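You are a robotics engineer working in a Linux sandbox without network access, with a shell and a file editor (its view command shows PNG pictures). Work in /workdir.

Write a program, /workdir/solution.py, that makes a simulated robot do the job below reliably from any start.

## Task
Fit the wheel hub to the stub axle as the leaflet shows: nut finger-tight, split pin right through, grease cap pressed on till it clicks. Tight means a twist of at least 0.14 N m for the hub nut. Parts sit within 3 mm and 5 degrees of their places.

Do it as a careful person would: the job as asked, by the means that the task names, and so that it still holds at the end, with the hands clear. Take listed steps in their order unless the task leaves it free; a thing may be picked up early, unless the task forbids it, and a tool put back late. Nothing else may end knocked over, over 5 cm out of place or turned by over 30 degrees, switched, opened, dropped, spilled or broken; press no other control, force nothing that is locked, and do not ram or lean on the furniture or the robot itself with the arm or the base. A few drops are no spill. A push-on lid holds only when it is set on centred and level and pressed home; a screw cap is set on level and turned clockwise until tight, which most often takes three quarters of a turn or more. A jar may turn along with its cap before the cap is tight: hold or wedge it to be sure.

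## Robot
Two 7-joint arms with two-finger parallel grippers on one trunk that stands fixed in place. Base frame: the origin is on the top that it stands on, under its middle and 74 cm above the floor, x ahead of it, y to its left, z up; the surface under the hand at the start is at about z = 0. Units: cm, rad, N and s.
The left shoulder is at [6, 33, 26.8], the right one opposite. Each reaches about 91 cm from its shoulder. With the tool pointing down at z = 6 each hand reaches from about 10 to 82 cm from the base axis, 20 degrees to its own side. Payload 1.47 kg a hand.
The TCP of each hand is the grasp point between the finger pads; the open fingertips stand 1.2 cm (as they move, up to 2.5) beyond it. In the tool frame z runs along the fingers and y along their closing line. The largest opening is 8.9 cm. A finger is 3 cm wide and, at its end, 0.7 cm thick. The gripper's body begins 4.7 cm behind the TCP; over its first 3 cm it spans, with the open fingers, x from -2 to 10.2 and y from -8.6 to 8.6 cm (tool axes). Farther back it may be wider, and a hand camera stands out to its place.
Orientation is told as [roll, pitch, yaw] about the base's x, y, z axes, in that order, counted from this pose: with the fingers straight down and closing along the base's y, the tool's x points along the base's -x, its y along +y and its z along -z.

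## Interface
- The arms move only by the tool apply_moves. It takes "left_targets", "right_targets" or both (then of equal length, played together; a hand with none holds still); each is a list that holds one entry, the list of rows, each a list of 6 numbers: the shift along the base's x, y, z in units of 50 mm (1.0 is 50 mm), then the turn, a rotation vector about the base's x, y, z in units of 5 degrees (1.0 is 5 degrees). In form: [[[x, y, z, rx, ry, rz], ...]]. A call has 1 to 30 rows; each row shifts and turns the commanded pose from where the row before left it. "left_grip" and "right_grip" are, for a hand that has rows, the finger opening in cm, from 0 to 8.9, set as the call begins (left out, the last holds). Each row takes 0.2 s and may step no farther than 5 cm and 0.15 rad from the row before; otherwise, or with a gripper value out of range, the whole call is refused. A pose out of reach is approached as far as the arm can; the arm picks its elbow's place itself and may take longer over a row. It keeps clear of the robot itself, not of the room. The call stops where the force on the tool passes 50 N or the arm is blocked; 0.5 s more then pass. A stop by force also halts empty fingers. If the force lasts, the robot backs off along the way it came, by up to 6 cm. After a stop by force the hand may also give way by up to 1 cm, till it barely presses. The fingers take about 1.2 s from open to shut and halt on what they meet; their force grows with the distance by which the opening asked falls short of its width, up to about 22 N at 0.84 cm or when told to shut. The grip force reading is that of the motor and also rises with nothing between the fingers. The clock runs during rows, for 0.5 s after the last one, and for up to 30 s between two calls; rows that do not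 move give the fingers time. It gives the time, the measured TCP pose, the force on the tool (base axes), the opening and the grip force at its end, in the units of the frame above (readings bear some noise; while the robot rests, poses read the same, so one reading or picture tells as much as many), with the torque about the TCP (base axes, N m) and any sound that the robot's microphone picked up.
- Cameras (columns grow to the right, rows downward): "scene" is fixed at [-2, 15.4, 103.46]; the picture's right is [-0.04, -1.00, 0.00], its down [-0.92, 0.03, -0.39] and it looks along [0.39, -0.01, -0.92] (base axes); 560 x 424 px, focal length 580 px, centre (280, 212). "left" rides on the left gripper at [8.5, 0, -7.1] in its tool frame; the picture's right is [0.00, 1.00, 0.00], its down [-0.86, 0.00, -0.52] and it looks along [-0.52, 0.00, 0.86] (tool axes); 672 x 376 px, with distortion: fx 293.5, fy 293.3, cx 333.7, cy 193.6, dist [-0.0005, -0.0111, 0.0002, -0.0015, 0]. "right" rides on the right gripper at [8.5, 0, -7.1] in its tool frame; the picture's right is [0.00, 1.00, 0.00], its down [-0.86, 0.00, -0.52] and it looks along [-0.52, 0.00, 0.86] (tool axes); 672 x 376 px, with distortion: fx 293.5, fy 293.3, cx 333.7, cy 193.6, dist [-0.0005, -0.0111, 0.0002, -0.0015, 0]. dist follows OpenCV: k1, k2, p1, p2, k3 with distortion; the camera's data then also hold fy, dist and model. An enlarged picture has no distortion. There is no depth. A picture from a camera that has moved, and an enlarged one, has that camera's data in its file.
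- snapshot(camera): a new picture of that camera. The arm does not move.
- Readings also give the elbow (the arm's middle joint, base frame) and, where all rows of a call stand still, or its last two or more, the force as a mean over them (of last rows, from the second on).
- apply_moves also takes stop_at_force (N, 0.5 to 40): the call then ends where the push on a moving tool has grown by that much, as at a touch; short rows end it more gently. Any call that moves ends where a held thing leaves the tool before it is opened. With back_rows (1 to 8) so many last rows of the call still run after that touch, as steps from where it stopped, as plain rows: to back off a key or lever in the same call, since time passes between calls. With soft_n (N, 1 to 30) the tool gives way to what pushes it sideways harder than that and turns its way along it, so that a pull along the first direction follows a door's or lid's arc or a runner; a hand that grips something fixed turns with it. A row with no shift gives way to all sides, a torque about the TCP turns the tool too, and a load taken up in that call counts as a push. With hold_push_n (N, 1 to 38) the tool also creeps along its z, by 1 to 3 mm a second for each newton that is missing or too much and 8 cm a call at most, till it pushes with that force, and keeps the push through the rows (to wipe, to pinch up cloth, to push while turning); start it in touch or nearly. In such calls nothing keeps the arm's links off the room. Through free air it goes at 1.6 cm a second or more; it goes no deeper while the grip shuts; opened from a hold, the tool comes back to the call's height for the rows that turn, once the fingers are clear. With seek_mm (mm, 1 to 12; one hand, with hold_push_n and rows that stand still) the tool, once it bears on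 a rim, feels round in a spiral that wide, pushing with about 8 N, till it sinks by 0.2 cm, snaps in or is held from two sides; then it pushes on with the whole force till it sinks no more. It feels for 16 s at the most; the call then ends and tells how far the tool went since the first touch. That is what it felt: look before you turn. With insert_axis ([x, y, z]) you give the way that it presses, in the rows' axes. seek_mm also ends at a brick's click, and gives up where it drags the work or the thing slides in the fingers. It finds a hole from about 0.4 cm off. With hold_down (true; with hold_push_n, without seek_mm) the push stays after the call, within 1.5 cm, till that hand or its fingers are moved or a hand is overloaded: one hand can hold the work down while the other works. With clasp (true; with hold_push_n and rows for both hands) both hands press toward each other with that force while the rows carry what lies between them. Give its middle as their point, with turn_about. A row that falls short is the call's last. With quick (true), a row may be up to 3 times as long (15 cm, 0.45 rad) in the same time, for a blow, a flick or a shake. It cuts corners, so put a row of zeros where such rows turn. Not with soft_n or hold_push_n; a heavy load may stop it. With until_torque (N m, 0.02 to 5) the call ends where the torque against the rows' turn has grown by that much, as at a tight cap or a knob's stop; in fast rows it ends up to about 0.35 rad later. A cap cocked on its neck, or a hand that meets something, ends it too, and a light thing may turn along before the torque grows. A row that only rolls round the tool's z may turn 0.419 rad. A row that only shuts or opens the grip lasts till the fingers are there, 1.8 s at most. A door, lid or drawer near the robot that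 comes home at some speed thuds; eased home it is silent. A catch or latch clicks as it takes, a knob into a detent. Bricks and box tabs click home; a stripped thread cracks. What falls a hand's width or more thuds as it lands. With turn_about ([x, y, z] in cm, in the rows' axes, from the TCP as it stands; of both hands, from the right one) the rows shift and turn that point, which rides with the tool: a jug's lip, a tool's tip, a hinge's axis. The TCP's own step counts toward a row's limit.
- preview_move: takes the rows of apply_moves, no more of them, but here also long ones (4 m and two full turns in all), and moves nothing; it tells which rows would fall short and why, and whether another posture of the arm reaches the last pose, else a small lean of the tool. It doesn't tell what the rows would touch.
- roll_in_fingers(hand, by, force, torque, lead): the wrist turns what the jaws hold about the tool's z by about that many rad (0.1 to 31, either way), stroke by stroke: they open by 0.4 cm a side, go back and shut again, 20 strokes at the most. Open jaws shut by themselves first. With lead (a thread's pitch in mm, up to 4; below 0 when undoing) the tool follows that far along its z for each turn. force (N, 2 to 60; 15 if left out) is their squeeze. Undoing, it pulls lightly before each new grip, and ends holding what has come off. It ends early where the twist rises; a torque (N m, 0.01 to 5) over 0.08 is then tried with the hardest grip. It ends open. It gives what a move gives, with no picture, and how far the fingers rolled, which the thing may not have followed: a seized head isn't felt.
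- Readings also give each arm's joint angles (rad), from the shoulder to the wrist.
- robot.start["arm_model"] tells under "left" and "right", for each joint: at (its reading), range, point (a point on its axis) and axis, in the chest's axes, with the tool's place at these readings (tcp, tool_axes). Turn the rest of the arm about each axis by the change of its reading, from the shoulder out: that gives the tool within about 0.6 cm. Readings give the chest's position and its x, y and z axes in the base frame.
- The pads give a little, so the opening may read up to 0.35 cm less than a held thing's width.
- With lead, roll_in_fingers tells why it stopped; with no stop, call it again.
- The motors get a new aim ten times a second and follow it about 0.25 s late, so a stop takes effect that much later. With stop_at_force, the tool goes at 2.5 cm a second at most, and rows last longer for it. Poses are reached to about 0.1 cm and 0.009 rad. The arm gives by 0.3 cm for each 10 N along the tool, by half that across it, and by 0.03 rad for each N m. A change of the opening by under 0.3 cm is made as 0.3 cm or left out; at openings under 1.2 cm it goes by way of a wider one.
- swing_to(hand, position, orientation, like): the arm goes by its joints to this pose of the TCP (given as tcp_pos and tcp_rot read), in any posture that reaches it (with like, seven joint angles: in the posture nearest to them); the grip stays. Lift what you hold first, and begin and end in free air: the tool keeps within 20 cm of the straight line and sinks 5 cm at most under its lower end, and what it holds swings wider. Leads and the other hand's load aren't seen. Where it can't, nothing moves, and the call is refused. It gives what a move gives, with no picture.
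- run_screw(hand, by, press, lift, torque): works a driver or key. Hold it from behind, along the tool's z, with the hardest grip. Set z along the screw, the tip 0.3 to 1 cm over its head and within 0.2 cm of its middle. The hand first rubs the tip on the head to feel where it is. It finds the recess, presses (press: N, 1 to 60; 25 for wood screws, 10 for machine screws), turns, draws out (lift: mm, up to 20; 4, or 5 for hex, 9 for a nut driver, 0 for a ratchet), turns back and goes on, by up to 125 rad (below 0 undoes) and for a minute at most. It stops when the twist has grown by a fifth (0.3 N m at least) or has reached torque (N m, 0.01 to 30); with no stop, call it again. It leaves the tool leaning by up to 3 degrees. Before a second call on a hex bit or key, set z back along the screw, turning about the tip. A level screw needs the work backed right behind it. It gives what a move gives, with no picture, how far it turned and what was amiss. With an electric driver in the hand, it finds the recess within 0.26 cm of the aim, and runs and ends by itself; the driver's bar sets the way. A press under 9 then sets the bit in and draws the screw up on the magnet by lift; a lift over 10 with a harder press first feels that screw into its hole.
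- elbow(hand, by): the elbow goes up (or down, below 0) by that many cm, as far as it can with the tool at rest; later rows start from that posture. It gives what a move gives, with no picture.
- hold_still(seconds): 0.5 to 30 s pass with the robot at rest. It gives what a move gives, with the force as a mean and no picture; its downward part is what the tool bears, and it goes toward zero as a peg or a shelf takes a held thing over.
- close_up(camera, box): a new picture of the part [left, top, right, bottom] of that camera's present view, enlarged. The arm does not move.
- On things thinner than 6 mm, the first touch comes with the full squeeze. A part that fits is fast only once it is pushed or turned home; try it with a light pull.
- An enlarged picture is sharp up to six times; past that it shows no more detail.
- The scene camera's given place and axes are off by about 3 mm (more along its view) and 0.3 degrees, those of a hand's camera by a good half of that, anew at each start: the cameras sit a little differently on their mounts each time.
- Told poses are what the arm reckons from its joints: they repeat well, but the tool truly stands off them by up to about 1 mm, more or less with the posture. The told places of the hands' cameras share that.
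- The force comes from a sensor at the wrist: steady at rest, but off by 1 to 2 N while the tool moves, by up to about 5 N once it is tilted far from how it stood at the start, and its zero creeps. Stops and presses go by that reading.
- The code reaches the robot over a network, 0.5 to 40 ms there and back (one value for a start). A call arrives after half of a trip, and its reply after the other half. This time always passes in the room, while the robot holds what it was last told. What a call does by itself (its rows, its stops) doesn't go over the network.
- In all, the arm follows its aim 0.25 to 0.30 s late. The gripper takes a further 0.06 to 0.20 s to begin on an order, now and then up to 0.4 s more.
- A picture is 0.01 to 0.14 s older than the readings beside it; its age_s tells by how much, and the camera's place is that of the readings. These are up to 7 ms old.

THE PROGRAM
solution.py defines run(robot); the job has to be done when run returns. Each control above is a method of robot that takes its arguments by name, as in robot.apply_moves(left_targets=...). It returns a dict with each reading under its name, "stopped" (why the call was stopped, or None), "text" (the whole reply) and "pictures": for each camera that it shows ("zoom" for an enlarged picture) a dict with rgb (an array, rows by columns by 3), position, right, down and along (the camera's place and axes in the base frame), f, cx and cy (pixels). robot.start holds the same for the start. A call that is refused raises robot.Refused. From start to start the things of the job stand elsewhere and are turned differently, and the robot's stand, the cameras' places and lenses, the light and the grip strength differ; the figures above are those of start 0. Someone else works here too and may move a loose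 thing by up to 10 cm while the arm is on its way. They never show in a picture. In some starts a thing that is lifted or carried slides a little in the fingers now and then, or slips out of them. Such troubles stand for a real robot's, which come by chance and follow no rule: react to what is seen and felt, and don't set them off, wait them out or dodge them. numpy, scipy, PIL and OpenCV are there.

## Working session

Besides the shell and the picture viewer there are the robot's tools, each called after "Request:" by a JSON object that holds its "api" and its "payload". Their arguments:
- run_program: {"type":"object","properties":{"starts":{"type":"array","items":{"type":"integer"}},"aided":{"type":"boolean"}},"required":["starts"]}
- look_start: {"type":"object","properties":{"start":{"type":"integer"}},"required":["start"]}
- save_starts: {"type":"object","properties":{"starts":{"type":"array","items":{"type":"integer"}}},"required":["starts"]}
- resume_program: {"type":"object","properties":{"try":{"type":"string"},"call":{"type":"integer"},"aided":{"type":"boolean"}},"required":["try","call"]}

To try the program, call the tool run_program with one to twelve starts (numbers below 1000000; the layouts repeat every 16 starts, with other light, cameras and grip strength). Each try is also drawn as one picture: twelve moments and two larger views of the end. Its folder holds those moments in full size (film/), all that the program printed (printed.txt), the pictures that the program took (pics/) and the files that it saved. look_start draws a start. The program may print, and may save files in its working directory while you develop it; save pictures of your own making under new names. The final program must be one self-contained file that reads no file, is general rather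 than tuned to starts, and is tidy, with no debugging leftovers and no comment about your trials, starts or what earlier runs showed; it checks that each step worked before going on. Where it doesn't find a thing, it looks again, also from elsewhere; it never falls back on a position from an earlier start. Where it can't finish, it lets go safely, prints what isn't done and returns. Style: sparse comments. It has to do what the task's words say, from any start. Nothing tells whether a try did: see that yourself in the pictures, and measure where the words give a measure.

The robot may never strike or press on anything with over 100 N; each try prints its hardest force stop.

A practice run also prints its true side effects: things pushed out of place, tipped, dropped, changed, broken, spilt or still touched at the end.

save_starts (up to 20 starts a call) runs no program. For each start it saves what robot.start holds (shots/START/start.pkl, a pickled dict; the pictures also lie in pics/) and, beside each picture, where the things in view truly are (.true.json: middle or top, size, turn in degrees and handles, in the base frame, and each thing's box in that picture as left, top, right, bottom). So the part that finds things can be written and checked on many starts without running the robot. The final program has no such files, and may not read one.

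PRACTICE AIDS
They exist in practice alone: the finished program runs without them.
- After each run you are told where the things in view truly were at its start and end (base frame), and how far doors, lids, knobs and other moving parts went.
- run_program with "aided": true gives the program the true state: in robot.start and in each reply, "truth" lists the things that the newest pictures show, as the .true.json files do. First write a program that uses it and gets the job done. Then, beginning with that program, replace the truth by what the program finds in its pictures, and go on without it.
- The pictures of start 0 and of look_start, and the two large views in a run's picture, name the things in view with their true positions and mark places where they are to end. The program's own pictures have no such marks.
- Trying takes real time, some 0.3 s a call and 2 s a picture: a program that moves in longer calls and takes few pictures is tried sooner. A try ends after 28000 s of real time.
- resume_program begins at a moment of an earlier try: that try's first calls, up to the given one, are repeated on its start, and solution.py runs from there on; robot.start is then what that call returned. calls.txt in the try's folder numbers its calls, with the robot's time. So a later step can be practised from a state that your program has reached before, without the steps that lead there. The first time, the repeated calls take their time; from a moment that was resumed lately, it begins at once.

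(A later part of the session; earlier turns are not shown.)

Request:
{"api": "run_program", "payload": {"starts": [48,49,50,51,52,53,54,55,56,57,58,59], "aided": true}}

```text
start 48: the program ran to its end; ended at 583 s after 414 calls; force stops 0; side effects: none; picture: runs/043_start48/film.png
truly, at the start (base frame, cm): brown grease seal middle [30.3, 34.1, 0.4], turned -131.0 degrees; large taper bearing middle [57.2, 23.4, 0.8], turned 108.0 degrees; black bearing spacer middle [37.2, 23.3, 1.1], turned 34.0 degrees; wheel hub middle [47.9, 13.7, 2.7], turned 133.0 degrees; small taper bearing middle [46.4, 41.8, 0.7], turned -117.0 degrees; thrust washer middle [30.2, -6.7, 1.5], turned -117.0 degrees; slotted nut lock middle [18.1, 12.1, 0.9], turned 91.0 degrees; split pin middle [27.4, -12.2, 1.5], turned -117.0 degrees; orange centring ring middle [12.4, 19.0, 0.5], turned -136.0 degrees; hub nut middle [12.6, 6.0, 0.5], turned -91.0 degrees; grease cap middle [26.4, 5.5, 1.9], turned -73.0 degrees; leaflet middle [60.0, -0.7, 13.3], turned -140.0 degrees; ribbed parts rest middle [28.7, -9.6, 0.7], turned -117.0 degrees
truly, at the end (base frame, cm): brown grease seal middle [33.9, 12.8, 4.6], turned -166.0 degrees; large taper bearing middle [33.9, 12.8, 5.8], turned 154.0 degrees; black bearing spacer middle [33.9, 12.8, 7.6], turned -46.0 degrees; wheel hub middle [34.0, 12.8, 7.8], turned 47.0 degrees; small taper bearing middle [33.9, 12.7, 9.5], turned -172.0 degrees; thrust washer middle [33.9, 12.7, 10.4], turned -72.0 degrees; slotted nut lock middle [34.0, 12.7, 11.9], turned 105.0 degrees; split pin middle [34.0, 12.7, 12.2], turned -135.0 degrees; orange centring ring middle [12.4, 19.0, 0.5], turned -136.0 degrees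; hub nut middle [33.9, 12.7, 11.2], turned -45.0 degrees; grease cap middle [26.4, 5.5, 1.9], turned -73.0 degrees
TROUBLE 112.0 the fingers missed the large bearing
TROUBLE 522.9 the right arm was held up on its way
TROUBLE 530.0 the right arm was held up on its way
TROUBLE 537.5 the right arm was held up on its way
TROUBLE 543.4 the right arm was held up on its way
TROUBLE 551.6 the right arm was held up on its way
TROUBLE 559.5 the right arm was held up on its way
TROUBLE 567.3 the right arm was held up on its way
TROUBLE 575.1 the right arm was held up on its way
Stopped: the right arm was held up on its way. Not fitted: centring ring, grease cap.

start 49: the program ran to its end; ended at 191 s after 149 calls; force stops 0; side effects: none; picture: runs/043_start49/film.png
truly, at the start (base frame, cm): brown grease seal middle [10.9, -18.9, 0.4], turned 91.0 degrees; large taper bearing middle [25.4, 5.6, 0.8], turned 139.0 degrees; black bearing spacer middle [26.6, -24.0, 1.1], turned -148.0 degrees; wheel hub middle [28.7, -8.5, 2.7], turned -29.0 degrees; small taper bearing middle [19.6, -29.3, 0.7], turned 65.0 degrees; thrust washer middle [55.1, -36.1, 1.5], turned -13.0 degrees; slotted nut lock middle [45.3, -50.9, 0.9], turned 125.0 degrees; split pin middle [61.2, -37.5, 1.5], turned -13.0 degrees; orange centring ring middle [39.3, -38.3, 0.5], turned -68.0 degrees; hub nut middle [35.3, -49.0, 0.5], turned 42.0 degrees; grease cap middle [42.5, -13.0, 1.9], turned -44.0 degrees; leaflet middle [56.7, -4.3, 13.3], turned -43.0 degrees
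truly, at the end (base frame, cm): brown grease seal middle [10.9, -18.9, 0.4], turned 91.0 degrees; large taper bearing middle [25.4, 5.6, 0.8], turned 139.0 degrees; black bearing spacer middle [26.6, -24.0, 1.1], turned -148.0 degrees; wheel hub middle [28.7, -8.5, 2.7], turned -29.0 degrees; small taper bearing middle [19.6, -29.3, 0.7], turned 65.0 degrees; thrust washer middle [55.1, -36.1, 1.5], turned -13.0 degrees; slotted nut lock middle [45.3, -50.9, 0.9], turned 125.0 degrees; split pin middle [61.2, -37.5, 1.5], turned -13.0 degrees; orange centring ring middle [39.3, -38.3, 0.5], turned -68.0 degrees; hub nut middle [35.3, -49.0, 0.5], turned 42.0 degrees; grease cap middle [42.5, -13.0, 1.9], turned -44.0 degrees
TROUBLE 122.8 the left arm was held up on its way
TROUBLE 130.1 the left arm was held up on its way
TROUBLE 139.2 the left arm was held up on its way
TROUBLE 147.7 the left arm was held up on its way
TROUBLE 156.2 the left arm was held up on its way
TROUBLE 164.4 the left arm was held up on its way
TROUBLE 173.6 the left arm was held up on its way
TROUBLE 182.7 the left arm was held up on its way
Stopped: the left arm was held up on its way. Not fitted: grease seal, large bearing, bearing spacer, wheel hub, small bearing, thrust washer, hub nut, nut lock, split pin, centring ring, grease cap.

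start 50: the program ran to its end; ended at 377 s after 276 calls; force stops 0; side effects: none; picture: runs/043_start50/film.png
truly, at the start (base frame, cm): brown grease seal middle [28.4, 16.0, 0.4], turned 12.0 degrees; large taper bearing middle [17.5, -20.6, 0.8], turned -170.0 degrees; black bearing spacer middle [21.1, -13.2, 1.1], turned -130.0 degrees; wheel hub middle [42.2, -8.3, 2.7], turned 63.0 degrees; small taper bearing middle [24.1, 6.3, 0.7], turned -98.0 degrees; thrust washer middle [31.2, -54.2, 1.5], turned -120.0 degrees; slotted nut lock middle [42.2, -44.5, 0.9], turned 127.0 degrees; split pin middle [28.1, -59.5, 1.5], turned -120.0 degrees; orange centring ring middle [45.5, -52.2, 0.5], turned -73.0 degrees; hub nut middle [21.3, -29.2, 0.5], turned 98.0 degrees; grease cap middle [34.0, -44.3, 1.9], turned 136.0 degrees; leaflet middle [62.6, -29.1, 13.3], turned -94.0 degrees; ribbed parts rest middle [29.5, -57.0, 0.7], turned -120.0 degrees
truly, at the end (base frame, cm): brown grease seal middle [35.0, -27.0, 4.6], turned -38.0 degrees; large taper bearing middle [35.0, -27.0, 5.8], turned 80.0 degrees; black bearing spacer middle [35.0, -27.0, 7.6], turned -171.0 degrees; wheel hub middle [34.9, -27.0, 7.8], turned 1.0 degrees; small taper bearing middle [35.0, -27.0, 9.5], turned -160.0 degrees; thrust washer middle [35.0, -27.0, 10.4], turned -26.0 degrees; slotted nut lock middle [42.2, -44.5, 0.9], turned 127.0 degrees; split pin middle [28.1, -59.5, 1.5], turned -120.0 degrees; orange centring ring middle [45.5, -52.2, 0.5], turned -73.0 degrees; hub nut middle [21.3, -29.2, 0.5], turned 98.0 degrees; grease cap middle [34.0, -44.3, 1.9], turned 136.0 degrees
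TROUBLE 325.4 the left arm was held up on its way
TROUBLE 332.2 the left arm was held up on its way
TROUBLE 338.8 the left arm was held up on its way
TROUBLE 345.4 the left arm was held up on its way
TROUBLE 351.8 the left arm was held up on its way
TROUBLE 358.2 the left arm was held up on its way
TROUBLE 363.2 the left arm was held up on its way
TROUBLE 369.5 the left arm was held up on its way
Stopped: the left arm was held up on its way. Not fitted: hub nut, nut lock, split pin, centring ring, grease cap.

start 51: the program ran to its end; ended at 895 s after 621 calls; force stops 0; side effects: none; picture: runs/043_start51/film.png
truly, at the start (base frame, cm): brown grease seal middle [14.5, 24.8, 0.4], turned -71.0 degrees; large taper bearing middle [37.4, 47.8, 0.8], turned 4.0 degrees; black bearing spacer middle [30.0, 44.7, 1.1], turned 105.0 degrees; wheel hub middle [29.5, 33.2, 2.7], turned -29.0 degrees; thrust washer middle [22.0, 3.4, 1.5], turned -118.0 degrees; slotted nut lock middle [11.5, -4.0, 0.9], turned -28.0 degrees; orange centring ring middle [25.1, -12.9, 0.5], turned 69.0 degrees; hub nut middle [4.7, 17.2, 0.5], turned -38.0 degrees; grease cap middle [20.3, 13.5, 1.9], turned -40.0 degrees; leaflet middle [52.9, 17.7, 13.3], turned -100.0 degrees; ribbed parts rest middle [20.4, 0.5, 0.7], turned -118.0 degrees
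truly, at the end (base frame, cm): wheel hub middle [25.0, 22.9, 7.8], turned -88.0 degrees; small taper bearing middle [25.0, 23.0, 9.5], turned -81.0 degrees; thrust washer middle [25.0, 23.0, 10.4], turned -28.0 degrees; slotted nut lock middle [25.0, 23.0, 11.9], turned -30.0 degrees; split pin middle [17.6, -2.8, 0.6], turned 150.0 degrees; orange centring ring middle [25.1, -12.9, 0.5], turned 69.0 degrees; hub nut middle [25.0, 23.0, 11.2], turned 0.0 degrees; grease cap middle [20.3, 13.5, 1.9], turned -40.0 degrees
TROUBLE 113.3 the right arm was held up on its way
TROUBLE 146.4 the right arm was held up on its way
TROUBLE 182.0 the right arm was held up on its way
TROUBLE 217.6 the right arm was held up on its way
TROUBLE 259.3 a part slipped out of the fingers
TROUBLE 609.5 a part slipped out of the fingers
TROUBLE 688.8 the fingers missed the split pin
TROUBLE 712.6 the fingers missed the split pin
TROUBLE 745.4 the fingers missed the split pin
TROUBLE 800.6 the right arm was held up on its way
TROUBLE 827.7 the right arm was held up on its way
TROUBLE 857.0 the right arm was held up on its way
TROUBLE 886.3 the right arm was held up on its way
Stopped: the right arm was held up on its way. Not fitted: split pin, centring ring, grease cap.

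start 52: the program ran to its end; ended at 596 s after 398 calls; force stops 0; side effects: none; picture: runs/043_start52/film.png
truly, at the start (base frame, cm): brown grease seal middle [21.5, -21.1, 0.4], turned -90.0 degrees; large taper bearing middle [18.7, -1.3, 0.8], turned -144.0 degrees; black bearing spacer middle [17.5, -10.9, 1.1], turned -33.0 degrees; wheel hub middle [33.2, -4.7, 2.7], turned 96.0 degrees; small taper bearing middle [14.2, 13.0, 0.7], turned 156.0 degrees; thrust washer middle [58.4, -31.8, 1.5], turned -52.0 degrees; slotted nut lock middle [42.3, -43.3, 0.9], turned 137.0 degrees; split pin middle [62.2, -36.7, 1.5], turned -52.0 degrees; orange centring ring middle [74.3, -28.6, 0.5], turned 37.0 degrees; hub nut middle [42.0, -36.3, 0.5], turned -85.0 degrees; grease cap middle [33.7, -28.4, 1.9], turned -53.0 degrees; leaflet middle [58.0, 4.6, 13.3], turned -50.0 degrees
truly, at the end (base frame, cm): brown grease seal middle [36.8, -15.5, 4.6], turned -66.0 degrees; large taper bearing middle [36.7, -15.6, 5.8], turned 145.0 degrees; black bearing spacer middle [36.7, -15.6, 7.6], turned -64.0 degrees; wheel hub middle [36.7, -15.6, 7.8], turned 47.0 degrees; small taper bearing middle [36.8, -15.6, 9.5], turned 121.0 degrees; thrust washer middle [36.8, -15.6, 10.4], turned 18.0 degrees; slotted nut lock middle [36.8, -15.6, 11.9], turned -161.0 degrees; split pin middle [36.8, -15.6, 12.2], turned -37.0 degrees; orange centring ring middle [74.3, -28.6, 0.5], turned 37.0 degrees; hub nut middle [36.8, -15.6, 11.2], turned -15.0 degrees; grease cap middle [33.7, -28.4, 1.9], turned -53.0 degrees
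TROUBLE 92.0 a part slipped out of the fingers
TROUBLE 502.3 the fingers missed the split pin
TROUBLE 588.7 the split pin was not found
Stopped: the split pin was not found. Not fitted: split pin, centring ring, grease cap.

start 53: the program ran to its end; ended at 533 s after 362 calls; force stops 0; side effects: none; picture: runs/043_start53/film.png
truly, at the start (base frame, cm): brown grease seal middle [26.1, 48.0, 0.4], turned 19.0 degrees; large taper bearing middle [44.4, 38.7, 0.8], turned 136.0 degrees; black bearing spacer middle [26.3, 36.0, 1.1], turned -104.0 degrees; wheel hub middle [49.8, 24.4, 2.7], turned 132.0 degrees; small taper bearing middle [60.0, 33.7, 0.7], turned 122.0 degrees; thrust washer middle [13.9, 8.5, 1.5], turned -114.0 degrees; orange centring ring middle [40.1, 8.9, 0.5], turned 174.0 degrees; hub nut middle [37.2, 27.0, 0.5], turned -26.0 degrees; grease cap middle [24.3, 13.6, 1.9], turned -123.0 degrees; leaflet middle [54.7, -0.2, 13.3], turned -132.0 degrees
truly, at the end (base frame, cm): brown grease seal middle [33.9, 19.8, 4.6], turned -46.0 degrees; large taper bearing middle [33.9, 19.8, 5.8], turned 117.0 degrees; black bearing spacer middle [33.9, 19.8, 7.6], turned -143.0 degrees; wheel hub middle [33.9, 19.8, 7.8], turned 136.0 degrees; small taper bearing middle [33.9, 19.8, 9.5], turned 79.0 degrees; thrust washer middle [33.9, 19.8, 10.4], turned -70.0 degrees; slotted nut lock middle [33.9, 19.8, 11.9], turned -134.0 degrees; split pin middle [34.0, 19.9, 12.2], turned -135.0 degrees; orange centring ring middle [33.9, 19.8, 8.6], turned -132.0 degrees; hub nut middle [33.9, 19.8, 11.2], turned -104.0 degrees; grease cap middle [33.9, 19.8, 11.6], turned -58.0 degrees

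start 54: the program ran to its end; ended at 554 s after 379 calls; force stops 0; side effects: none; picture: runs/043_start54/film.png
truly, at the start (base frame, cm): brown grease seal middle [17.1, -1.2, 0.4], turned 71.0 degrees; large taper bearing middle [44.1, -20.9, 0.8], turned -22.0 degrees; black bearing spacer middle [25.9, -20.8, 1.1], turned 67.0 degrees; wheel hub middle [30.1, -6.7, 2.7], turned -142.0 degrees; small taper bearing middle [37.8, 0.9, 0.7], turned 130.0 degrees; thrust washer middle [64.8, -20.6, 1.5], turned -39.0 degrees; slotted nut lock middle [35.4, -38.2, 0.9], turned 5.0 degrees; split pin middle [69.6, -24.6, 1.5], turned -39.0 degrees; orange centring ring middle [58.0, -26.3, 0.5], turned -162.0 degrees; hub nut middle [36.7, -25.7, 0.5], turned -160.0 degrees; grease cap middle [48.8, -13.5, 1.9], turned -60.0 degrees; leaflet middle [54.7, 10.0, 13.3], turned -50.0 degrees
truly, at the end (base frame, cm): brown grease seal middle [36.8, -15.5, 4.6], turned 3.0 degrees; large taper bearing middle [36.8, -15.6, 5.8], turned -122.0 degrees; black bearing spacer middle [36.8, -15.6, 7.6], turned 38.0 degrees; wheel hub middle [36.8, -15.6, 7.8], turned -133.0 degrees; small taper bearing middle [36.8, -15.6, 9.5], turned 78.0 degrees; thrust washer middle [36.7, -15.6, 10.4], turned 20.0 degrees; slotted nut lock middle [36.7, -15.5, 11.9], turned 16.0 degrees; orange centring ring middle [36.8, -15.6, 8.6], turned -120.0 degrees; hub nut middle [36.8, -15.6, 11.2], turned -75.0 degrees; grease cap middle [36.8, -15.6, 11.6], turned -30.0 degrees
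TROUBLE 198.9 the fingers missed the wheel hub

start 55: the program ran to its end; ended at 701 s after 486 calls; force stops 0; side effects: none; picture: runs/043_start55/film.png
truly, at the start (base frame, cm): brown grease seal middle [26.7, -18.1, 0.4], turned 151.0 degrees; large taper bearing middle [17.2, -29.1, 0.8], turned -137.0 degrees; black bearing spacer middle [11.5, -19.3, 1.1], turned -115.0 degrees; wheel hub middle [27.9, 3.3, 2.7], turned 34.0 degrees; small taper bearing middle [14.9, -3.3, 0.7], turned 116.0 degrees; thrust washer middle [50.9, -18.5, 1.5], turned -17.0 degrees; slotted nut lock middle [38.1, -4.1, 0.9], turned 54.0 degrees; split pin middle [56.9, -20.2, 1.5], turned -17.0 degrees; orange centring ring middle [72.2, -32.8, 0.5], turned 132.0 degrees; hub nut middle [35.2, -33.4, 0.5], turned 145.0 degrees; grease cap middle [39.2, -26.3, 1.9], turned 57.0 degrees; leaflet middle [62.0, -1.6, 13.3], turned -52.0 degrees; ribbed parts rest middle [54.1, -19.4, 0.7], turned -17.0 degrees
truly, at the end (base frame, cm): wheel hub middle [36.7, -15.5, 7.8], turned -43.0 degrees; small taper bearing middle [36.8, -15.6, 9.5], turned 114.0 degrees; slotted nut lock middle [36.7, -15.6, 11.9], turned -45.0 degrees; orange centring ring middle [36.7, -15.5, 8.6], turned 176.0 degrees; grease cap middle [36.7, -15.5, 11.6], turned 147.0 degrees
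TROUBLE 207.3 the left arm was held up on its way
TROUBLE 213.4 the left arm was held up on its way
TROUBLE 219.9 the left arm was held up on its way
TROUBLE 227.2 the left arm was held up on its way
TROUBLE 234.2 the left arm was held up on its way
TROUBLE 242.4 the left arm was held up on its way
TROUBLE 293.0 a part slipped out of the fingers
TROUBLE 351.1 a part slipped out of the fingers

start 56: the program ran to its end; ended at 598 s after 405 calls; force stops 0; side effects: none; picture: runs/043_start56/film.png
truly, at the start (base frame, cm): brown grease seal middle [23.2, 19.7, 0.4], turned -66.0 degrees; large taper bearing middle [25.2, -19.8, 0.8], turned 165.0 degrees; wheel hub middle [23.7, 0.9, 2.7], turned 83.0 degrees; small taper bearing middle [45.5, -4.4, 0.7], turned -126.0 degrees; thrust washer middle [43.4, -23.3, 1.5], turned -36.0 degrees; slotted nut lock middle [69.7, -32.2, 0.9], turned 18.0 degrees; split pin middle [48.3, -27.0, 1.5], turned -36.0 degrees; orange centring ring middle [45.6, -39.5, 0.5], turned 99.0 degrees; hub nut middle [36.5, -30.7, 0.5], turned -22.0 degrees; grease cap middle [50.9, -16.2, 1.9], turned 118.0 degrees; leaflet middle [60.0, 1.4, 13.3], turned -45.0 degrees
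truly, at the end (base frame, cm): brown grease seal middle [36.8, -15.6, 4.6], turned -107.0 degrees; large taper bearing middle [36.8, -15.5, 5.8], turned -147.0 degrees; black bearing spacer middle [36.8, -15.5, 7.6], turned 28.0 degrees; wheel hub middle [36.7, -15.5, 7.8], turned 137.0 degrees; small taper bearing middle [36.8, -15.5, 9.5], turned 8.0 degrees; thrust washer middle [36.8, -15.5, 10.4], turned -27.0 degrees; slotted nut lock middle [36.8, -15.6, 11.9], turned 75.0 degrees; split pin middle [36.7, -15.5, 12.2], turned -44.0 degrees; orange centring ring middle [36.7, -15.5, 8.6], turned 150.0 degrees; hub nut middle [36.8, -15.6, 11.2], turned -15.0 degrees; grease cap middle [36.7, -15.5, 11.6], turned 163.0 degrees
TROUBLE 199.7 the left arm was held up on its way
TROUBLE 208.1 the left arm was held up on its way

start 57: the program ran to its end; ended at 533 s after 361 calls; force stops 0; side effects: none; picture: runs/043_start57/film.png
truly, at the start (base frame, cm): brown grease seal middle [34.9, 4.3, 0.4], turned 55.0 degrees; large taper bearing middle [22.2, -32.1, 0.8], turned -173.0 degrees; black bearing spacer middle [12.2, -4.9, 1.1], turned 98.0 degrees; wheel hub middle [25.9, -16.5, 2.7], turned -117.0 degrees; small taper bearing middle [38.8, -13.9, 0.7], turned 120.0 degrees; thrust washer middle [28.6, -48.0, 1.5], turned -83.0 degrees; slotted nut lock middle [46.7, -21.7, 0.9], turned 75.0 degrees; split pin middle [29.4, -54.1, 1.5], turned -83.0 degrees; orange centring ring middle [26.4, -69.3, 0.5], turned -119.0 degrees; hub nut middle [17.5, -39.2, 0.5], turned -50.0 degrees; grease cap middle [37.3, -35.9, 1.9], turned -126.0 degrees; leaflet middle [63.9, -18.9, 13.3], turned -86.0 degrees
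truly, at the end (base frame, cm): brown grease seal middle [35.0, -27.0, 4.6], turned 21.0 degrees; large taper bearing middle [35.0, -27.0, 5.8], turned 89.0 degrees; black bearing spacer middle [35.0, -27.0, 7.6], turned 38.0 degrees; wheel hub middle [35.0, -27.0, 7.8], turned -178.0 degrees; small taper bearing middle [35.0, -27.0, 9.5], turned 90.0 degrees; thrust washer middle [34.9, -27.0, 10.4], turned -24.0 degrees; slotted nut lock middle [35.0, -27.0, 11.9], turned 30.0 degrees; split pin middle [35.0, -26.8, 12.2], turned -90.0 degrees; orange centring ring middle [35.0, -27.0, 8.6], turned -60.0 degrees; hub nut middle [35.0, -27.0, 11.2], turned 0.0 degrees; grease cap middle [35.0, -27.0, 11.6], turned -36.0 degrees

start 58: the program ran to its end; ended at 936 s after 741 calls; force stops 0; side effects: none; picture: runs/043_start58/film.png
truly, at the start (base frame, cm): brown grease seal middle [9.9, 9.3, 0.4], turned 87.0 degrees; large taper bearing middle [19.2, -23.9, 0.8], turned -95.0 degrees; black bearing spacer middle [16.3, -13.0, 1.1], turned -49.0 degrees; wheel hub middle [21.5, 1.5, 2.7], turned 74.0 degrees; small taper bearing middle [21.1, 19.9, 0.7], turned -66.0 degrees; thrust washer middle [53.2, -28.7, 1.5], turned -75.0 degrees; split pin middle [54.7, -34.7, 1.5], turned -75.0 degrees; orange centring ring middle [48.6, -48.4, 0.5], turned 129.0 degrees; hub nut middle [34.9, -21.6, 0.5], turned 110.0 degrees; grease cap middle [44.9, -19.7, 1.9], turned 90.0 degrees; leaflet middle [52.8, 0.4, 13.3], turned -43.0 degrees
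truly, at the end (base frame, cm): brown grease seal middle [29.7, -15.5, 4.6], turned 97.0 degrees; large taper bearing middle [29.7, -15.6, 5.8], turned -164.0 degrees; black bearing spacer middle [29.7, -15.6, 7.6], turned -120.0 degrees; wheel hub middle [29.7, -15.6, 7.8], turned 46.0 degrees; small taper bearing middle [29.7, -15.6, 9.5], turned -97.0 degrees; thrust washer middle [29.6, -15.6, 10.4], turned 18.0 degrees; slotted nut lock middle [37.9, -23.5, 1.3], turned -88.0 degrees; split pin middle [54.7, -34.7, 1.5], turned -75.0 degrees; orange centring ring middle [48.6, -48.4, 0.5], turned 129.0 degrees; hub nut middle [29.7, -15.6, 11.2], turned 165.0 degrees; grease cap middle [44.9, -19.7, 1.9], turned 90.0 degrees
TROUBLE 422.1 a part slipped out of the fingers
TROUBLE 514.1 the nut lock does not go down the axle
TROUBLE 557.4 the nut lock is not in the hand as it should be
TROUBLE 660.7 the nut lock does not go down the axle
TROUBLE 714.9 the nut lock is not in the hand as it should be
TROUBLE 850.3 the nut lock does not go down the axle
TROUBLE 928.6 the nut lock was not found
Stopped: the nut lock was not found. Not fitted: nut lock, split pin, centring ring, grease cap.

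start 59: the program ran to its end; ended at 799 s after 526 calls; force stops 0; side effects: pressed on wall east with the arm or base; picture: runs/043_start59/film.png
truly, at the start (base frame, cm): brown grease seal middle [38.0, -34.2, 0.4], turned -36.0 degrees; large taper bearing middle [31.3, 14.5, 0.8], turned 39.0 degrees; black bearing spacer middle [18.0, -24.8, 1.1], turned -19.0 degrees; wheel hub middle [32.1, -4.1, 2.7], turned -68.0 degrees; small taper bearing middle [16.5, 18.8, 0.7], turned 46.0 degrees; thrust washer middle [54.5, -36.6, 1.5], turned -25.0 degrees; slotted nut lock middle [49.2, -9.7, 0.9], turned -99.0 degrees; split pin middle [60.1, -39.2, 1.5], turned -25.0 degrees; orange centring ring middle [42.1, -49.8, 0.5], turned -176.0 degrees; hub nut middle [29.4, -31.0, 0.5], turned -9.0 degrees; grease cap middle [45.4, -29.3, 1.9], turned 14.0 degrees; leaflet middle [61.9, 1.9, 13.3], turned -42.0 degrees; ribbed parts rest middle [57.5, -38.0, 0.7], turned -25.0 degrees
truly, at the end (base frame, cm): wheel hub middle [36.7, -15.5, 7.8], turned -133.0 degrees; small taper bearing middle [36.8, -15.5, 9.5], turned 17.0 degrees; thrust washer middle [36.8, -15.6, 10.4], turned 25.0 degrees; slotted nut lock middle [36.8, -15.6, 11.9], turned -47.0 degrees; split pin middle [36.9, -15.7, 12.3], turned -53.0 degrees; orange centring ring middle [42.1, -49.8, 0.5], turned -176.0 degrees; grease cap middle [45.4, -29.3, 1.9], turned 14.0 degrees
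TROUBLE 107.3 a part slipped out of the fingers
TROUBLE 308.0 the hand could not get at the small bearing
TROUBLE 324.4 the hand could not get at the small bearing
TROUBLE 337.0 the hand could not get at the small bearing
TROUBLE 347.4 the left arm was held up on its way
TROUBLE 367.7 the hand could not get at the small bearing
TROUBLE 390.7 the small bearing could not be lifted
TROUBLE 399.8 the left arm was held up on its way
TROUBLE 502.8 a part slipped out of the fingers
TROUBLE 708.9 the fingers missed the split pin
TROUBLE 792.4 the split pin was not found
Stopped: the split pin was not found. Not fitted: split pin, centring ring, grease cap.
```

```bash
cd /workdir; dev/lg 043_start48 495 540 260; echo; dev/lg 043_start49 60 135 260 | grep -v "note"; echo; dev/lg 043_start50 300 335 260
```

```text
 510.6 #353 [33.94,12.75,15.43] F [-0.4,-0.3,0.6] ['st 11: touch']
 514.7 calibrate right [33.92 12.75 -0.02] 44.9 [0.01 -0.21 -0.08 0.07 0.09 0.04]
 514.7 #355 [18.61,18.31,18.44] F [-0.6,0.1,-0.1] ['right OOR: row 17 (row 17: the arm would meet the other arm; short by 0.3 cm and 0.035 rad)']
 520.6 get_free p[18.57 18.31 24.] F[-0.6 -0.1 -0.1] Mz0.01 o7.4 g0.0[1.36 0.19 -0.04 1.78 0. 1.18 1.58]
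 520.6 #358 [18.57,18.31,23.99] F [-0.5,0.3,-0.1] ['right OOR: row 1 (row 1: the arm would meet the other arm; short by 0.8 cm and 0.105 rad)']
 522.9 get_free p[18.57 18.31 23.99] F[-0.5 -0.2 -0.2] Mz0.0 o7.4 g0.1[1.36 0.19 -0.04 1.78 0. 1.18 1.59]
 522.9 TROUBLE in travel : the right arm was held up on its way p[18.57 18.31 23.99] F[-0.5 -0.2 -0.2] Mz0.0 o7.4 g0.1
 524.6 put_back #361
 524.6 plan_grasp -> <right turn 150 lean 0.1 shift 0> 
 524.6 #362 [18.57,18.31,23.99] F [-0.6,-0.2,-0.4] ['right OOR: row 1 (row 1: the arm would meet the other arm; short by 1.8 cm and 0.087 rad)']
 527.8 get_free p[18.57 18.31 23.99] F[-0.5 0.1 -0.2] Mz0.0 o7.4 g0.0[1.36 0.19 -0.04 1.78 0. 1.18 1.59]
 527.8 #365 [18.57,18.31,23.99] F [-0.5,-0.1,-0.1] ['right OOR: row 1 (row 1: the arm would meet the other arm; short by 1.8 cm and 0.087 rad)']
 530.0 get_free p[18.57 18.31 23.99] F[-0.6 0.1 -0.3] Mz0.0 o7.4 g0.0[1.36 0.19 -0.04 1.78 0. 1.18 1.59]
 530.0 TROUBLE in travel : the right arm was held up on its way p[18.57 18.31 23.99] F[-0.6 0.1 -0.3] Mz0.0 o7.4 g0.0
 531.7 put_back #368
 531.7 plan_grasp -> <right turn 235 lean 0 shift -0.4> 
 531.7 #369 [18.57,18.31,23.98] F [-0.5,0.0,-0.2] ['right OOR: row 1 (row 1: the arm would meet the other arm; short by 0.6 cm and 0.122 rad)']
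 535.1 get_free p[18.57 18.31 23.98] F[-0.8 0.2 -0.2] Mz0.0 o7.4 g0.1[1.36 0.19 -0.04 1.78 0. 1.18 1.58]
 535.1 #372 [18.57,18.31,23.98] F [-0.6,0.3,0.0] ['right OOR: row 1 (row 1: the arm would meet the other arm; short by 0.6 cm and 0.122 rad)']
 537.5 get_free p[18.57 18.31 23.98] F[-0.6 0. -0.1] Mz0.0 o7.4 g0.0[1.36 0.19 -0.03 1.78 0. 1.18 1.58]
 537.5 TROUBLE in travel : the right arm was held up on its way p[18.57 18.31 23.98] F[-0.6 0. -0.1] Mz0.0 o7.4 g0.0
 539.2 put_back #375
 539.2 plan_grasp -> <right turn 115 lean 0.1 shift 0> 
 539.2 #376 [18.47,18.32,23.97] F [-0.7,0.2,-0.4] ['right OOR: row 1 (row 1: the arm would meet the other arm; short by 0.8 cm and 0.105 rad)']

 64.3 look_round #53 missing ['large bearing','wheel hub']
 70.0 look_round #58 missing []
 70.0 state grease seal #58
 70.0 plan_grasp -> <left turn 240 lean 0 shift 0> 
 113.6 #88 [33.26,-19.13,15.51] F [-0.3,0.3,0.8] ['st 10: touch']
 117.4 calibrate left [33.27 -19.15 0.06] 134.7 [0.05 -0.11 0.01 0.27 -0.1 -0.07]
 117.4 #90 [19.52,-20.02,18.55] F [0.1,0.0,0.0] ['left OOR: row 7 (row 7: the arm would meet the other arm; short by 0.8 cm and 0.052 rad)']
 121.3 get_free p[19.51 -20.01 24.] F[-0.1 0.1 0.] Mz0.0 o7.07 g0.1[1.25 0.26 0.08 1.68 -0.02 1.21 1.85]
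 121.3 #93 [19.23,-19.99,23.97] F [0.1,0.4,0.0] ['left OOR: row 1 (row 1: the arm would meet the other arm; short by 1.5 cm and 0.087 rad)']
 122.8 refused swing_to it found no way there; nothing moved
 122.8 get_free p[19.26 -20.01 23.99] F[0.2 0.4 0.2] Mz-0.01 o7.07 g0.0[1.25 0.25 0.08 1.69 -0.02 1.2 1.87]
 122.8 TROUBLE in travel : the left arm was held up on its way p[19.26 -20.01 23.99] F[0.2 0.4 0.2] Mz-0.01 o7.07 g0.0
 124.6 put_back #96
 124.6 plan_grasp -> <left turn 215 lean 0.1 shift 0> 
 124.6 #97 [19.26,-20.0,23.99] F [-0.1,0.3,0.2] ['left OOR: row 1 (row 1: the arm would meet the other arm; short by 3.9 cm and 0.07 rad)']
 127.8 get_free p[19.26 -20. 23.99] F[0.1 0.2 0.1] Mz0.0 o7.07 g0.0[1.25 0.25 0.08 1.69 -0.02 1.2 1.87]
 127.8 #100 [19.26,-20.0,23.99] F [-0.1,0.3,0.2] ['left OOR: row 1 (row 1: the arm would meet the other arm; short by 3.9 cm and 0.07 rad)']
 130.1 get_free p[19.26 -20. 23.99] F[0. 0.2 0.] Mz-0.01 o7.07 g0.1[1.25 0.25 0.08 1.69 -0.02 1.2 1.87]
 130.1 TROUBLE in travel : the left arm was held up on its way p[19.26 -20. 23.99] F[0. 0.2 0.] Mz-0.01 o7.07 g0.1
 131.8 put_back #103
 131.8 plan_grasp -> <left turn 15 lean -0.12 shift 0> 
 131.8 #104 [19.18,-19.88,23.98] F [-0.4,0.1,-0.2] ['left OOR: row 2 (row 2: the arm would meet the other arm; short by 0.1 cm and 0.105 rad)']

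 315.5 #216 [35.04,-26.94,15.32] F [-0.1,0.5,0.4] ['st 13: touch']
 320.1 calibrate left [34.99 -26.97 -0.13] 90.0 [0.07 -0.03 0.13 -0.18 -0.4 -0.17]
 320.1 #218 [23.8,-29.05,18.35] F [0.1,-0.1,-0.1] ['left OOR: row 5 (row 5: the arm would meet the other arm; short by 2.5 cm and 0.105 rad)']
 323.8 get_free p[23.77 -29.08 24.] F[0. 0.1 -0.3] Mz-0.01 o3.55 g0.0[1.28 0.65 0.02 1.1 -0.02 1.39 0.5]
 323.8 #221 [23.6,-29.12,24.03] F [0.0,0.2,-0.2] ['left OOR: row 1 (row 1: the arm would meet the other arm; short by 2.3 cm and 0.105 rad)']
 325.4 refused swing_to it found no way there; nothing moved
 325.4 get_free p[23.61 -29.11 24.02] F[0.1 0.3 -0.2] Mz0.0 o3.55 g0.1[1.28 0.65 0.03 1.1 -0.02 1.39 0.5]
 325.4 TROUBLE in travel : the left arm was held up on its way p[23.61 -29.11 24.02] F[0.1 0.3 -0.2] Mz0.0 o3.55 g0.1
 327.1 put_back #224
 327.1 plan_grasp -> <left turn 300 lean 0 shift 0> 
 327.1 #225 [23.62,-29.11,24.02] F [0.2,0.2,-0.1] ['left OOR: row 1 (row 1: the arm would meet the other arm; short by 0.1 cm and 0.105 rad)']
 329.7 get_free p[23.61 -29.11 24.02] F[0.1 0.1 -0.1] Mz0.0 o3.55 g0.1[1.28 0.65 0.03 1.1 -0.02 1.39 0.48]
 329.7 #228 [23.62,-29.11,24.02] F [0.2,0.0,0.0] ['left OOR: row 1 (row 1: the arm would meet the other arm; short by 0.1 cm and 0.122 rad)']
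 332.2 get_free p[23.61 -29.11 24.02] F[0.3 0.1 -0.1] Mz-0.01 o3.55 g0.2[1.27 0.65 0.03 1.1 -0.02 1.39 0.47]
 332.2 TROUBLE in travel : the left arm was held up on its way p[23.61 -29.11 24.02] F[0.3 0.1 -0.1] Mz-0.01 o3.55 g0.2
 334.0 put_back #231
 334.0 plan_grasp -> <left turn 60 lean 0 shift 0> 
 334.0 #232 [23.61,-29.11,24.02] F [0.2,0.1,0.0] ['left OOR: row 1 (row 1: the arm would meet the other arm; short by 0.3 cm and 0.122 rad)']
```

```bash
cd /workdir && dev/lg 043_start51 60 150 260| grep -v note; echo; dev/lg 043_start55 180 255 260; echo; dev/lg 043_start56 180 225 260
```

```text
 64.0 look_round #50 missing ['large bearing','bearing spacer','wheel hub','small bearing']
 70.1 look_round #58 missing []
 70.1 state grease seal #58
 70.1 plan_grasp -> <right turn 145 lean 0.3 shift -0.8> 
 103.9 #78 [24.95,23.01,17.45] F [0.0,-0.6,-0.5] ['right OOR: row 13 (row 13: the arm would meet the other arm; short by 0.0 cm and 0.07 rad)']
 109.3 get_free p[24.98 23.05 23.38] F[0.1 -0.3 -0.2] Mz-0.01 o8.89 g0.1[1.27 0.41 -0.03 1.48 0.01 1.25 -1.58]
 110.4 #82 [25.03,22.96,18.99] F [0.2,-0.5,-0.2] ['right OOR: row 2 (row 2: the arm would meet the other arm; short by 1.5 cm and 0.0 rad)']
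 113.3 get_free p[25.03 23.01 23.99] F[0.1 -0.3 -0.4] Mz-0.01 o8.89 g0.0[1.24 0.41 -0. 1.47 -0. 1.26 -1.9]
 113.3 TROUBLE in travel : the right arm was held up on its way p[25.03 23.01 23.99] F[0.1 -0.3 -0.4] Mz-0.01 o8.89 g0.0
 115.0 put_back #85
 115.0 plan_grasp -> <right turn 145 lean 0.3 shift -0.8> 
 137.0 #101 [25.03,23.0,17.46] F [-0.3,0.1,-0.3] ['right OOR: row 13 (row 13: the arm would meet the other arm; short by 0.0 cm and 0.087 rad)']
 142.4 get_free p[25.07 22.98 23.49] F[0.2 -0.4 -0.3] Mz-0.01 o8.89 g0.2[1.27 0.41 -0.04 1.48 0.02 1.25 -1.58]
 143.6 #105 [25.04,23.01,19.01] F [0.0,-0.2,-0.2] ['right OOR: row 2 (row 2: the arm would meet the other arm; short by 1.5 cm and 0.0 rad)']
 146.4 get_free p[25.02 23.04 24.02] F[0. -0.2 -0.5] Mz-0.01 o8.89 g0.2[1.26 0.41 -0.03 1.46 0.01 1.26 -1.9]
 146.4 TROUBLE in travel : the right arm was held up on its way p[25.02 23.04 24.02] F[0. -0.2 -0.5] Mz-0.01 o8.89 g0.2
 148.1 put_back #108
 148.1 plan_grasp -> <right turn 130 lean 0.2 shift 0> 

 192.2 #133 [36.74,-15.58,15.47] F [-0.3,0.3,0.6] ['st 11: touch']
 196.2 calibrate left [36.77 -15.58 0.02] 135.0 [0.08 0.06 0.02 -0.11 -0.15 -0.12]
 196.2 #135 [16.11,-19.45,18.44] F [-0.1,0.0,0.0] ['left OOR: row 10 (row 10: the arm would meet the other arm; short by 2.3 cm and 0.122 rad)']
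 200.9 get_free p[16.16 -19.41 24.03] F[-0.2 0. -0.1] Mz0.0 o4.56 g0.0[1.3 0.21 0.08 1.75 -0.01 1.19 2.27]
 200.9 #138 [14.81,-19.4,24.02] F [0.3,0.0,0.2] ['left OOR: row 1 (row 1: the arm would meet the other arm; short by 1.0 cm and 0.052 rad)']
 207.3 get_free p[14.76 -19.38 24.07] F[0. 0. -0.1] Mz0.0 o4.56 g0.1[1.38 0.2 0.03 1.76 -0.01 1.19 2.36]
 207.3 TROUBLE in travel : the left arm was held up on its way p[14.76 -19.38 24.07] F[0. 0. -0.1] Mz0.0 o4.56 g0.1
 209.0 put_back #141
 209.0 plan_grasp -> <left turn 215 lean 0.1 shift 0> 
 209.0 #142 [14.78,-19.38,24.05] F [0.2,0.0,0.0] ['left OOR: row 1 (row 1: the arm would meet the other arm; short by 0.5 cm and 0.087 rad)']
 211.8 refused swing_to it found no way there; nothing moved
 211.8 get_free p[14.78 -19.38 24.05] F[0.1 0.1 0.] Mz0.01 o4.56 g0.1[1.37 0.2 0.03 1.76 -0.01 1.19 2.36]
 211.8 #145 [14.78,-19.38,24.05] F [0.0,0.0,0.0] ['left OOR: row 1 (row 1: the arm would meet the other arm; short by 0.5 cm and 0.087 rad)']
 213.4 refused swing_to it found no way there; nothing moved
 213.4 get_free p[14.78 -19.38 24.05] F[0. 0.1 0.] Mz0.01 o4.56 g0.1[1.37 0.2 0.03 1.76 -0.01 1.19 2.36]
 213.4 TROUBLE in travel : the left arm was held up on its way p[14.78 -19.38 24.05] F[0. 0.1 0.] Mz0.01 o4.56 g0.1
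 215.2 put_back #148
 215.2 plan_grasp -> <left turn 250 lean 0.1 shift 0> 
 215.2 #149 [14.78,-19.38,24.05] F [-0.1,-0.1,0.0] ['left OOR: row 1 (row 1: the arm would meet the other arm; short by 1.2 cm and 0.087 rad)']
 218.3 refused swing_to it found no way there; nothing moved
 218.3 get_free p[14.78 -19.38 24.05] F[-0.2 -0.1 0.] Mz0.01 o4.56 g0.1[1.37 0.2 0.03 1.76 -0.01 1.19 2.36]
 218.3 #152 [14.78,-19.38,24.05] F [0.0,-0.2,0.0] ['left OOR: row 1 (row 1: the arm would meet the other arm; short by 1.2 cm and 0.087 rad)']
 219.9 refused swing_to it found no way there; nothing moved
 219.9 get_free p[14.78 -19.38 24.05] F[0. -0.1 0.1] Mz0.01 o4.56 g0.0[1.37 0.2 0.03 1.76 -0.01 1.19 2.36]
 219.9 TROUBLE in travel : the left arm was held up on its way p[14.78 -19.38 24.05] F[0. -0.1 0.1] Mz0.01 o4.56 g0.0
 221.7 put_back #155
 221.7 plan_grasp -> <left turn 10 lean -0.12 shift 0> 
 221.7 #156 [14.78,-19.38,24.05] F [-0.1,0.0,0.1] ['left OOR: row 1 (row 1: the arm would meet the other arm; short by 0.1 cm and 0.122 rad)']
 225.3 refused swing_to it found no way there; nothing moved
 225.3 get_free p[14.78 -19.38 24.05] F[-0.1 0. 0.2] Mz0.0 o4.56 g0.0[1.37 0.2 0.03 1.76 -0.01 1.19 2.36]
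 225.3 #159 [14.78,-19.38,24.05] F [-0.1,0.0,0.1] ['left OOR: row 1 (row 1: the arm would meet the other arm; short by 0.1 cm and 0.122 rad)']
 227.2 refused swing_to it found no way there; nothing moved
 227.2 get_free p[14.78 -19.38 24.05] F[0. -0.1 0.2] Mz0.01 o4.56 g0.1[1.37 0.2 0.03 1.76 -0.01 1.19 2.36]
 227.2 TROUBLE in travel : the left arm was held up on its way p[14.78 -19.38 24.05] F[0. -0.1 0.2] Mz0.01 o4.56 g0.1
 229.0 put_back #162
 229.0 plan_grasp -> <left turn 195 lean 0.2 shift 0> 
 229.0 #163 [14.78,-19.38,24.05] F [0.0,0.0,0.2] ['left OOR: row 1 (row 1: the arm would meet the other arm; short by 0.3 cm and 0.105 rad)']
 232.6 refused swing_to it found no way there; nothing moved
 232.6 get_free p[14.78 -19.38 24.05] F[-0.1 0. 0.2] Mz0.01 o4.56 g0.1[1.37 0.2 0.03 1.76 -0.01 1.19 2.36]
 232.6 #166 [14.78,-19.38,24.05] F [-0.1,0.0,0.2] ['left OOR: row 1 (row 1: the arm would meet the other arm; short by 0.3 cm and 0.105 rad)']
 234.2 refused swing_to it found no way there; nothing moved
 234.2 get_free p[14.78 -19.38 24.05] F[-0.1 -0.1 0.2] Mz0.01 o4.56 g0.0[1.37 0.2 0.03 1.76 -0.01 1.19 2.36]
 234.2 TROUBLE in travel : the left arm was held up on its way p[14.78 -19.38 24.05] F[-0.1 -0.1 0.2] Mz0.01 o4.56 g0.0
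 236.0 put_back #169
 236.0 plan_grasp -> <left turn 290 lean 0.1 shift 0> 
 236.0 #170 [14.78,-19.38,24.05] F [-0.1,-0.1,0.1] ['left OOR: row 1 (row 1: the arm would meet the other arm; short by 0.2 cm and 0.122 rad)']
 240.4 refused swing_to it found no way there; nothing moved
 240.4 get_free p[14.78 -19.38 24.05] F[-0.1 0. 0.2] Mz0.01 o4.56 g0.1[1.37 0.2 0.03 1.76 -0.01 1.19 2.36]
 240.4 #173 [14.78,-19.38,24.05] F [0.0,0.0,0.3] ['left OOR: row 1 (row 1: the arm would meet the other arm; short by 0.2 cm and 0.122 rad)']
 242.4 refused swing_to it found no way there; nothing moved
 242.4 get_free p[14.78 -19.38 24.05] F[-0.2 0. 0.2] Mz0.01 o4.56 g0.0[1.37 0.2 0.03 1.76 -0.01 1.19 2.36]
 242.4 TROUBLE in travel : the left arm was held up on its way p[14.78 -19.38 24.05] F[-0.2 0. 0.2] Mz0.01 o4.56 g0.0
 244.2 put_back #176
 244.2 plan_grasp -> <left turn 230 lean 0.2 shift 0> 
 249.5 approach -> <bearing spacer [11.54 -19.29 0.11] -0.0 q0.93> <left turn 230 lean 0.2 shift 0> #179 TRUE [11.5,-19.3,1.1] z[0.0,2.3] yaw -115.0 tilt 0

 189.4 #136 [36.78,-15.63,15.56] F [0.1,-0.4,0.4] ['st 9: touch']
 192.8 calibrate left [36.78 -15.63 0.11] 134.9 [0.18 -0.08 -0.21 -0.06 -0.33 -0.22]
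 192.8 #138 [18.1,-23.07,18.52] F [0.1,-0.6,-0.2] ['left OOR: row 6 (row 6: the arm would meet the other arm; short by 0.9 cm and 0.017 rad)']
 196.6 get_free p[18.09 -23.06 24.] F[0.2 -0.5 0.] Mz-0.01 o4.55 g0.1[1.27 0.35 0.06 1.55 0.09 1.24 1.45]
 197.4 #142 [17.32,-23.33,23.42] F [0.2,-0.4,-0.5] ['left OOR: row 1 (row 1: the arm would meet the other arm; short by 2.2 cm and 0.0 rad)']
 199.7 get_free p[17.3 -23.26 23.96] F[0.1 -0.4 -0.2] Mz0.0 o4.55 g0.0[1.28 0.35 0.07 1.55 0.08 1.24 1.49]
 199.7 TROUBLE in travel : the left arm was held up on its way p[17.3 -23.26 23.96] F[0.1 -0.4 -0.2] Mz0.0 o4.55 g0.0
 201.4 put_back #145
 201.4 plan_grasp -> <left turn 225 lean 0.1 shift 0> 
 201.4 #146 [17.29,-23.25,23.95] F [0.1,-0.6,-0.3] ['left OOR: row 1 (row 1: the arm would meet the other arm; short by 0.1 cm and 0.07 rad)']
 205.7 get_free p[17.29 -23.27 23.96] F[0.1 -0.5 -0.3] Mz-0.01 o4.55 g0.1[1.28 0.35 0.06 1.56 0.08 1.23 1.54]
 205.7 #149 [17.28,-23.26,23.95] F [0.4,-0.3,-0.2] ['left OOR: row 1 (row 1: the arm would meet the other arm; short by 0.1 cm and 0.087 rad)']
 208.1 get_free p[17.34 -23.26 24.05] F[0.2 -0.6 -0.2] Mz-0.01 o4.55 g0.0[1.34 0.34 -0.01 1.56 0.11 1.23 1.55]
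 208.1 TROUBLE in travel : the left arm was held up on its way p[17.34 -23.26 24.05] F[0.2 -0.6 -0.2] Mz-0.01 o4.55 g0.0
 209.8 put_back #152
 209.8 plan_grasp -> <left turn 180 lean 0.2 shift 0> 
 214.6 approach -> <bearing spacer [16.3 -23.62 0.13] -0.0 q0.96> <left turn 180 lean 0.2 shift 0> #155 TRUE [16.3,-23.6,1.1] z[0.0,2.3] yaw 88.0 tilt 0
 223.7 pick -> <hold [0.16 -0. 3.32] pitch -11.5 yaw -0.1> p[18.16 -23.65 10.2] F[0. -0.6 -1.] Mz-0.02 o3.45 g28.1
```

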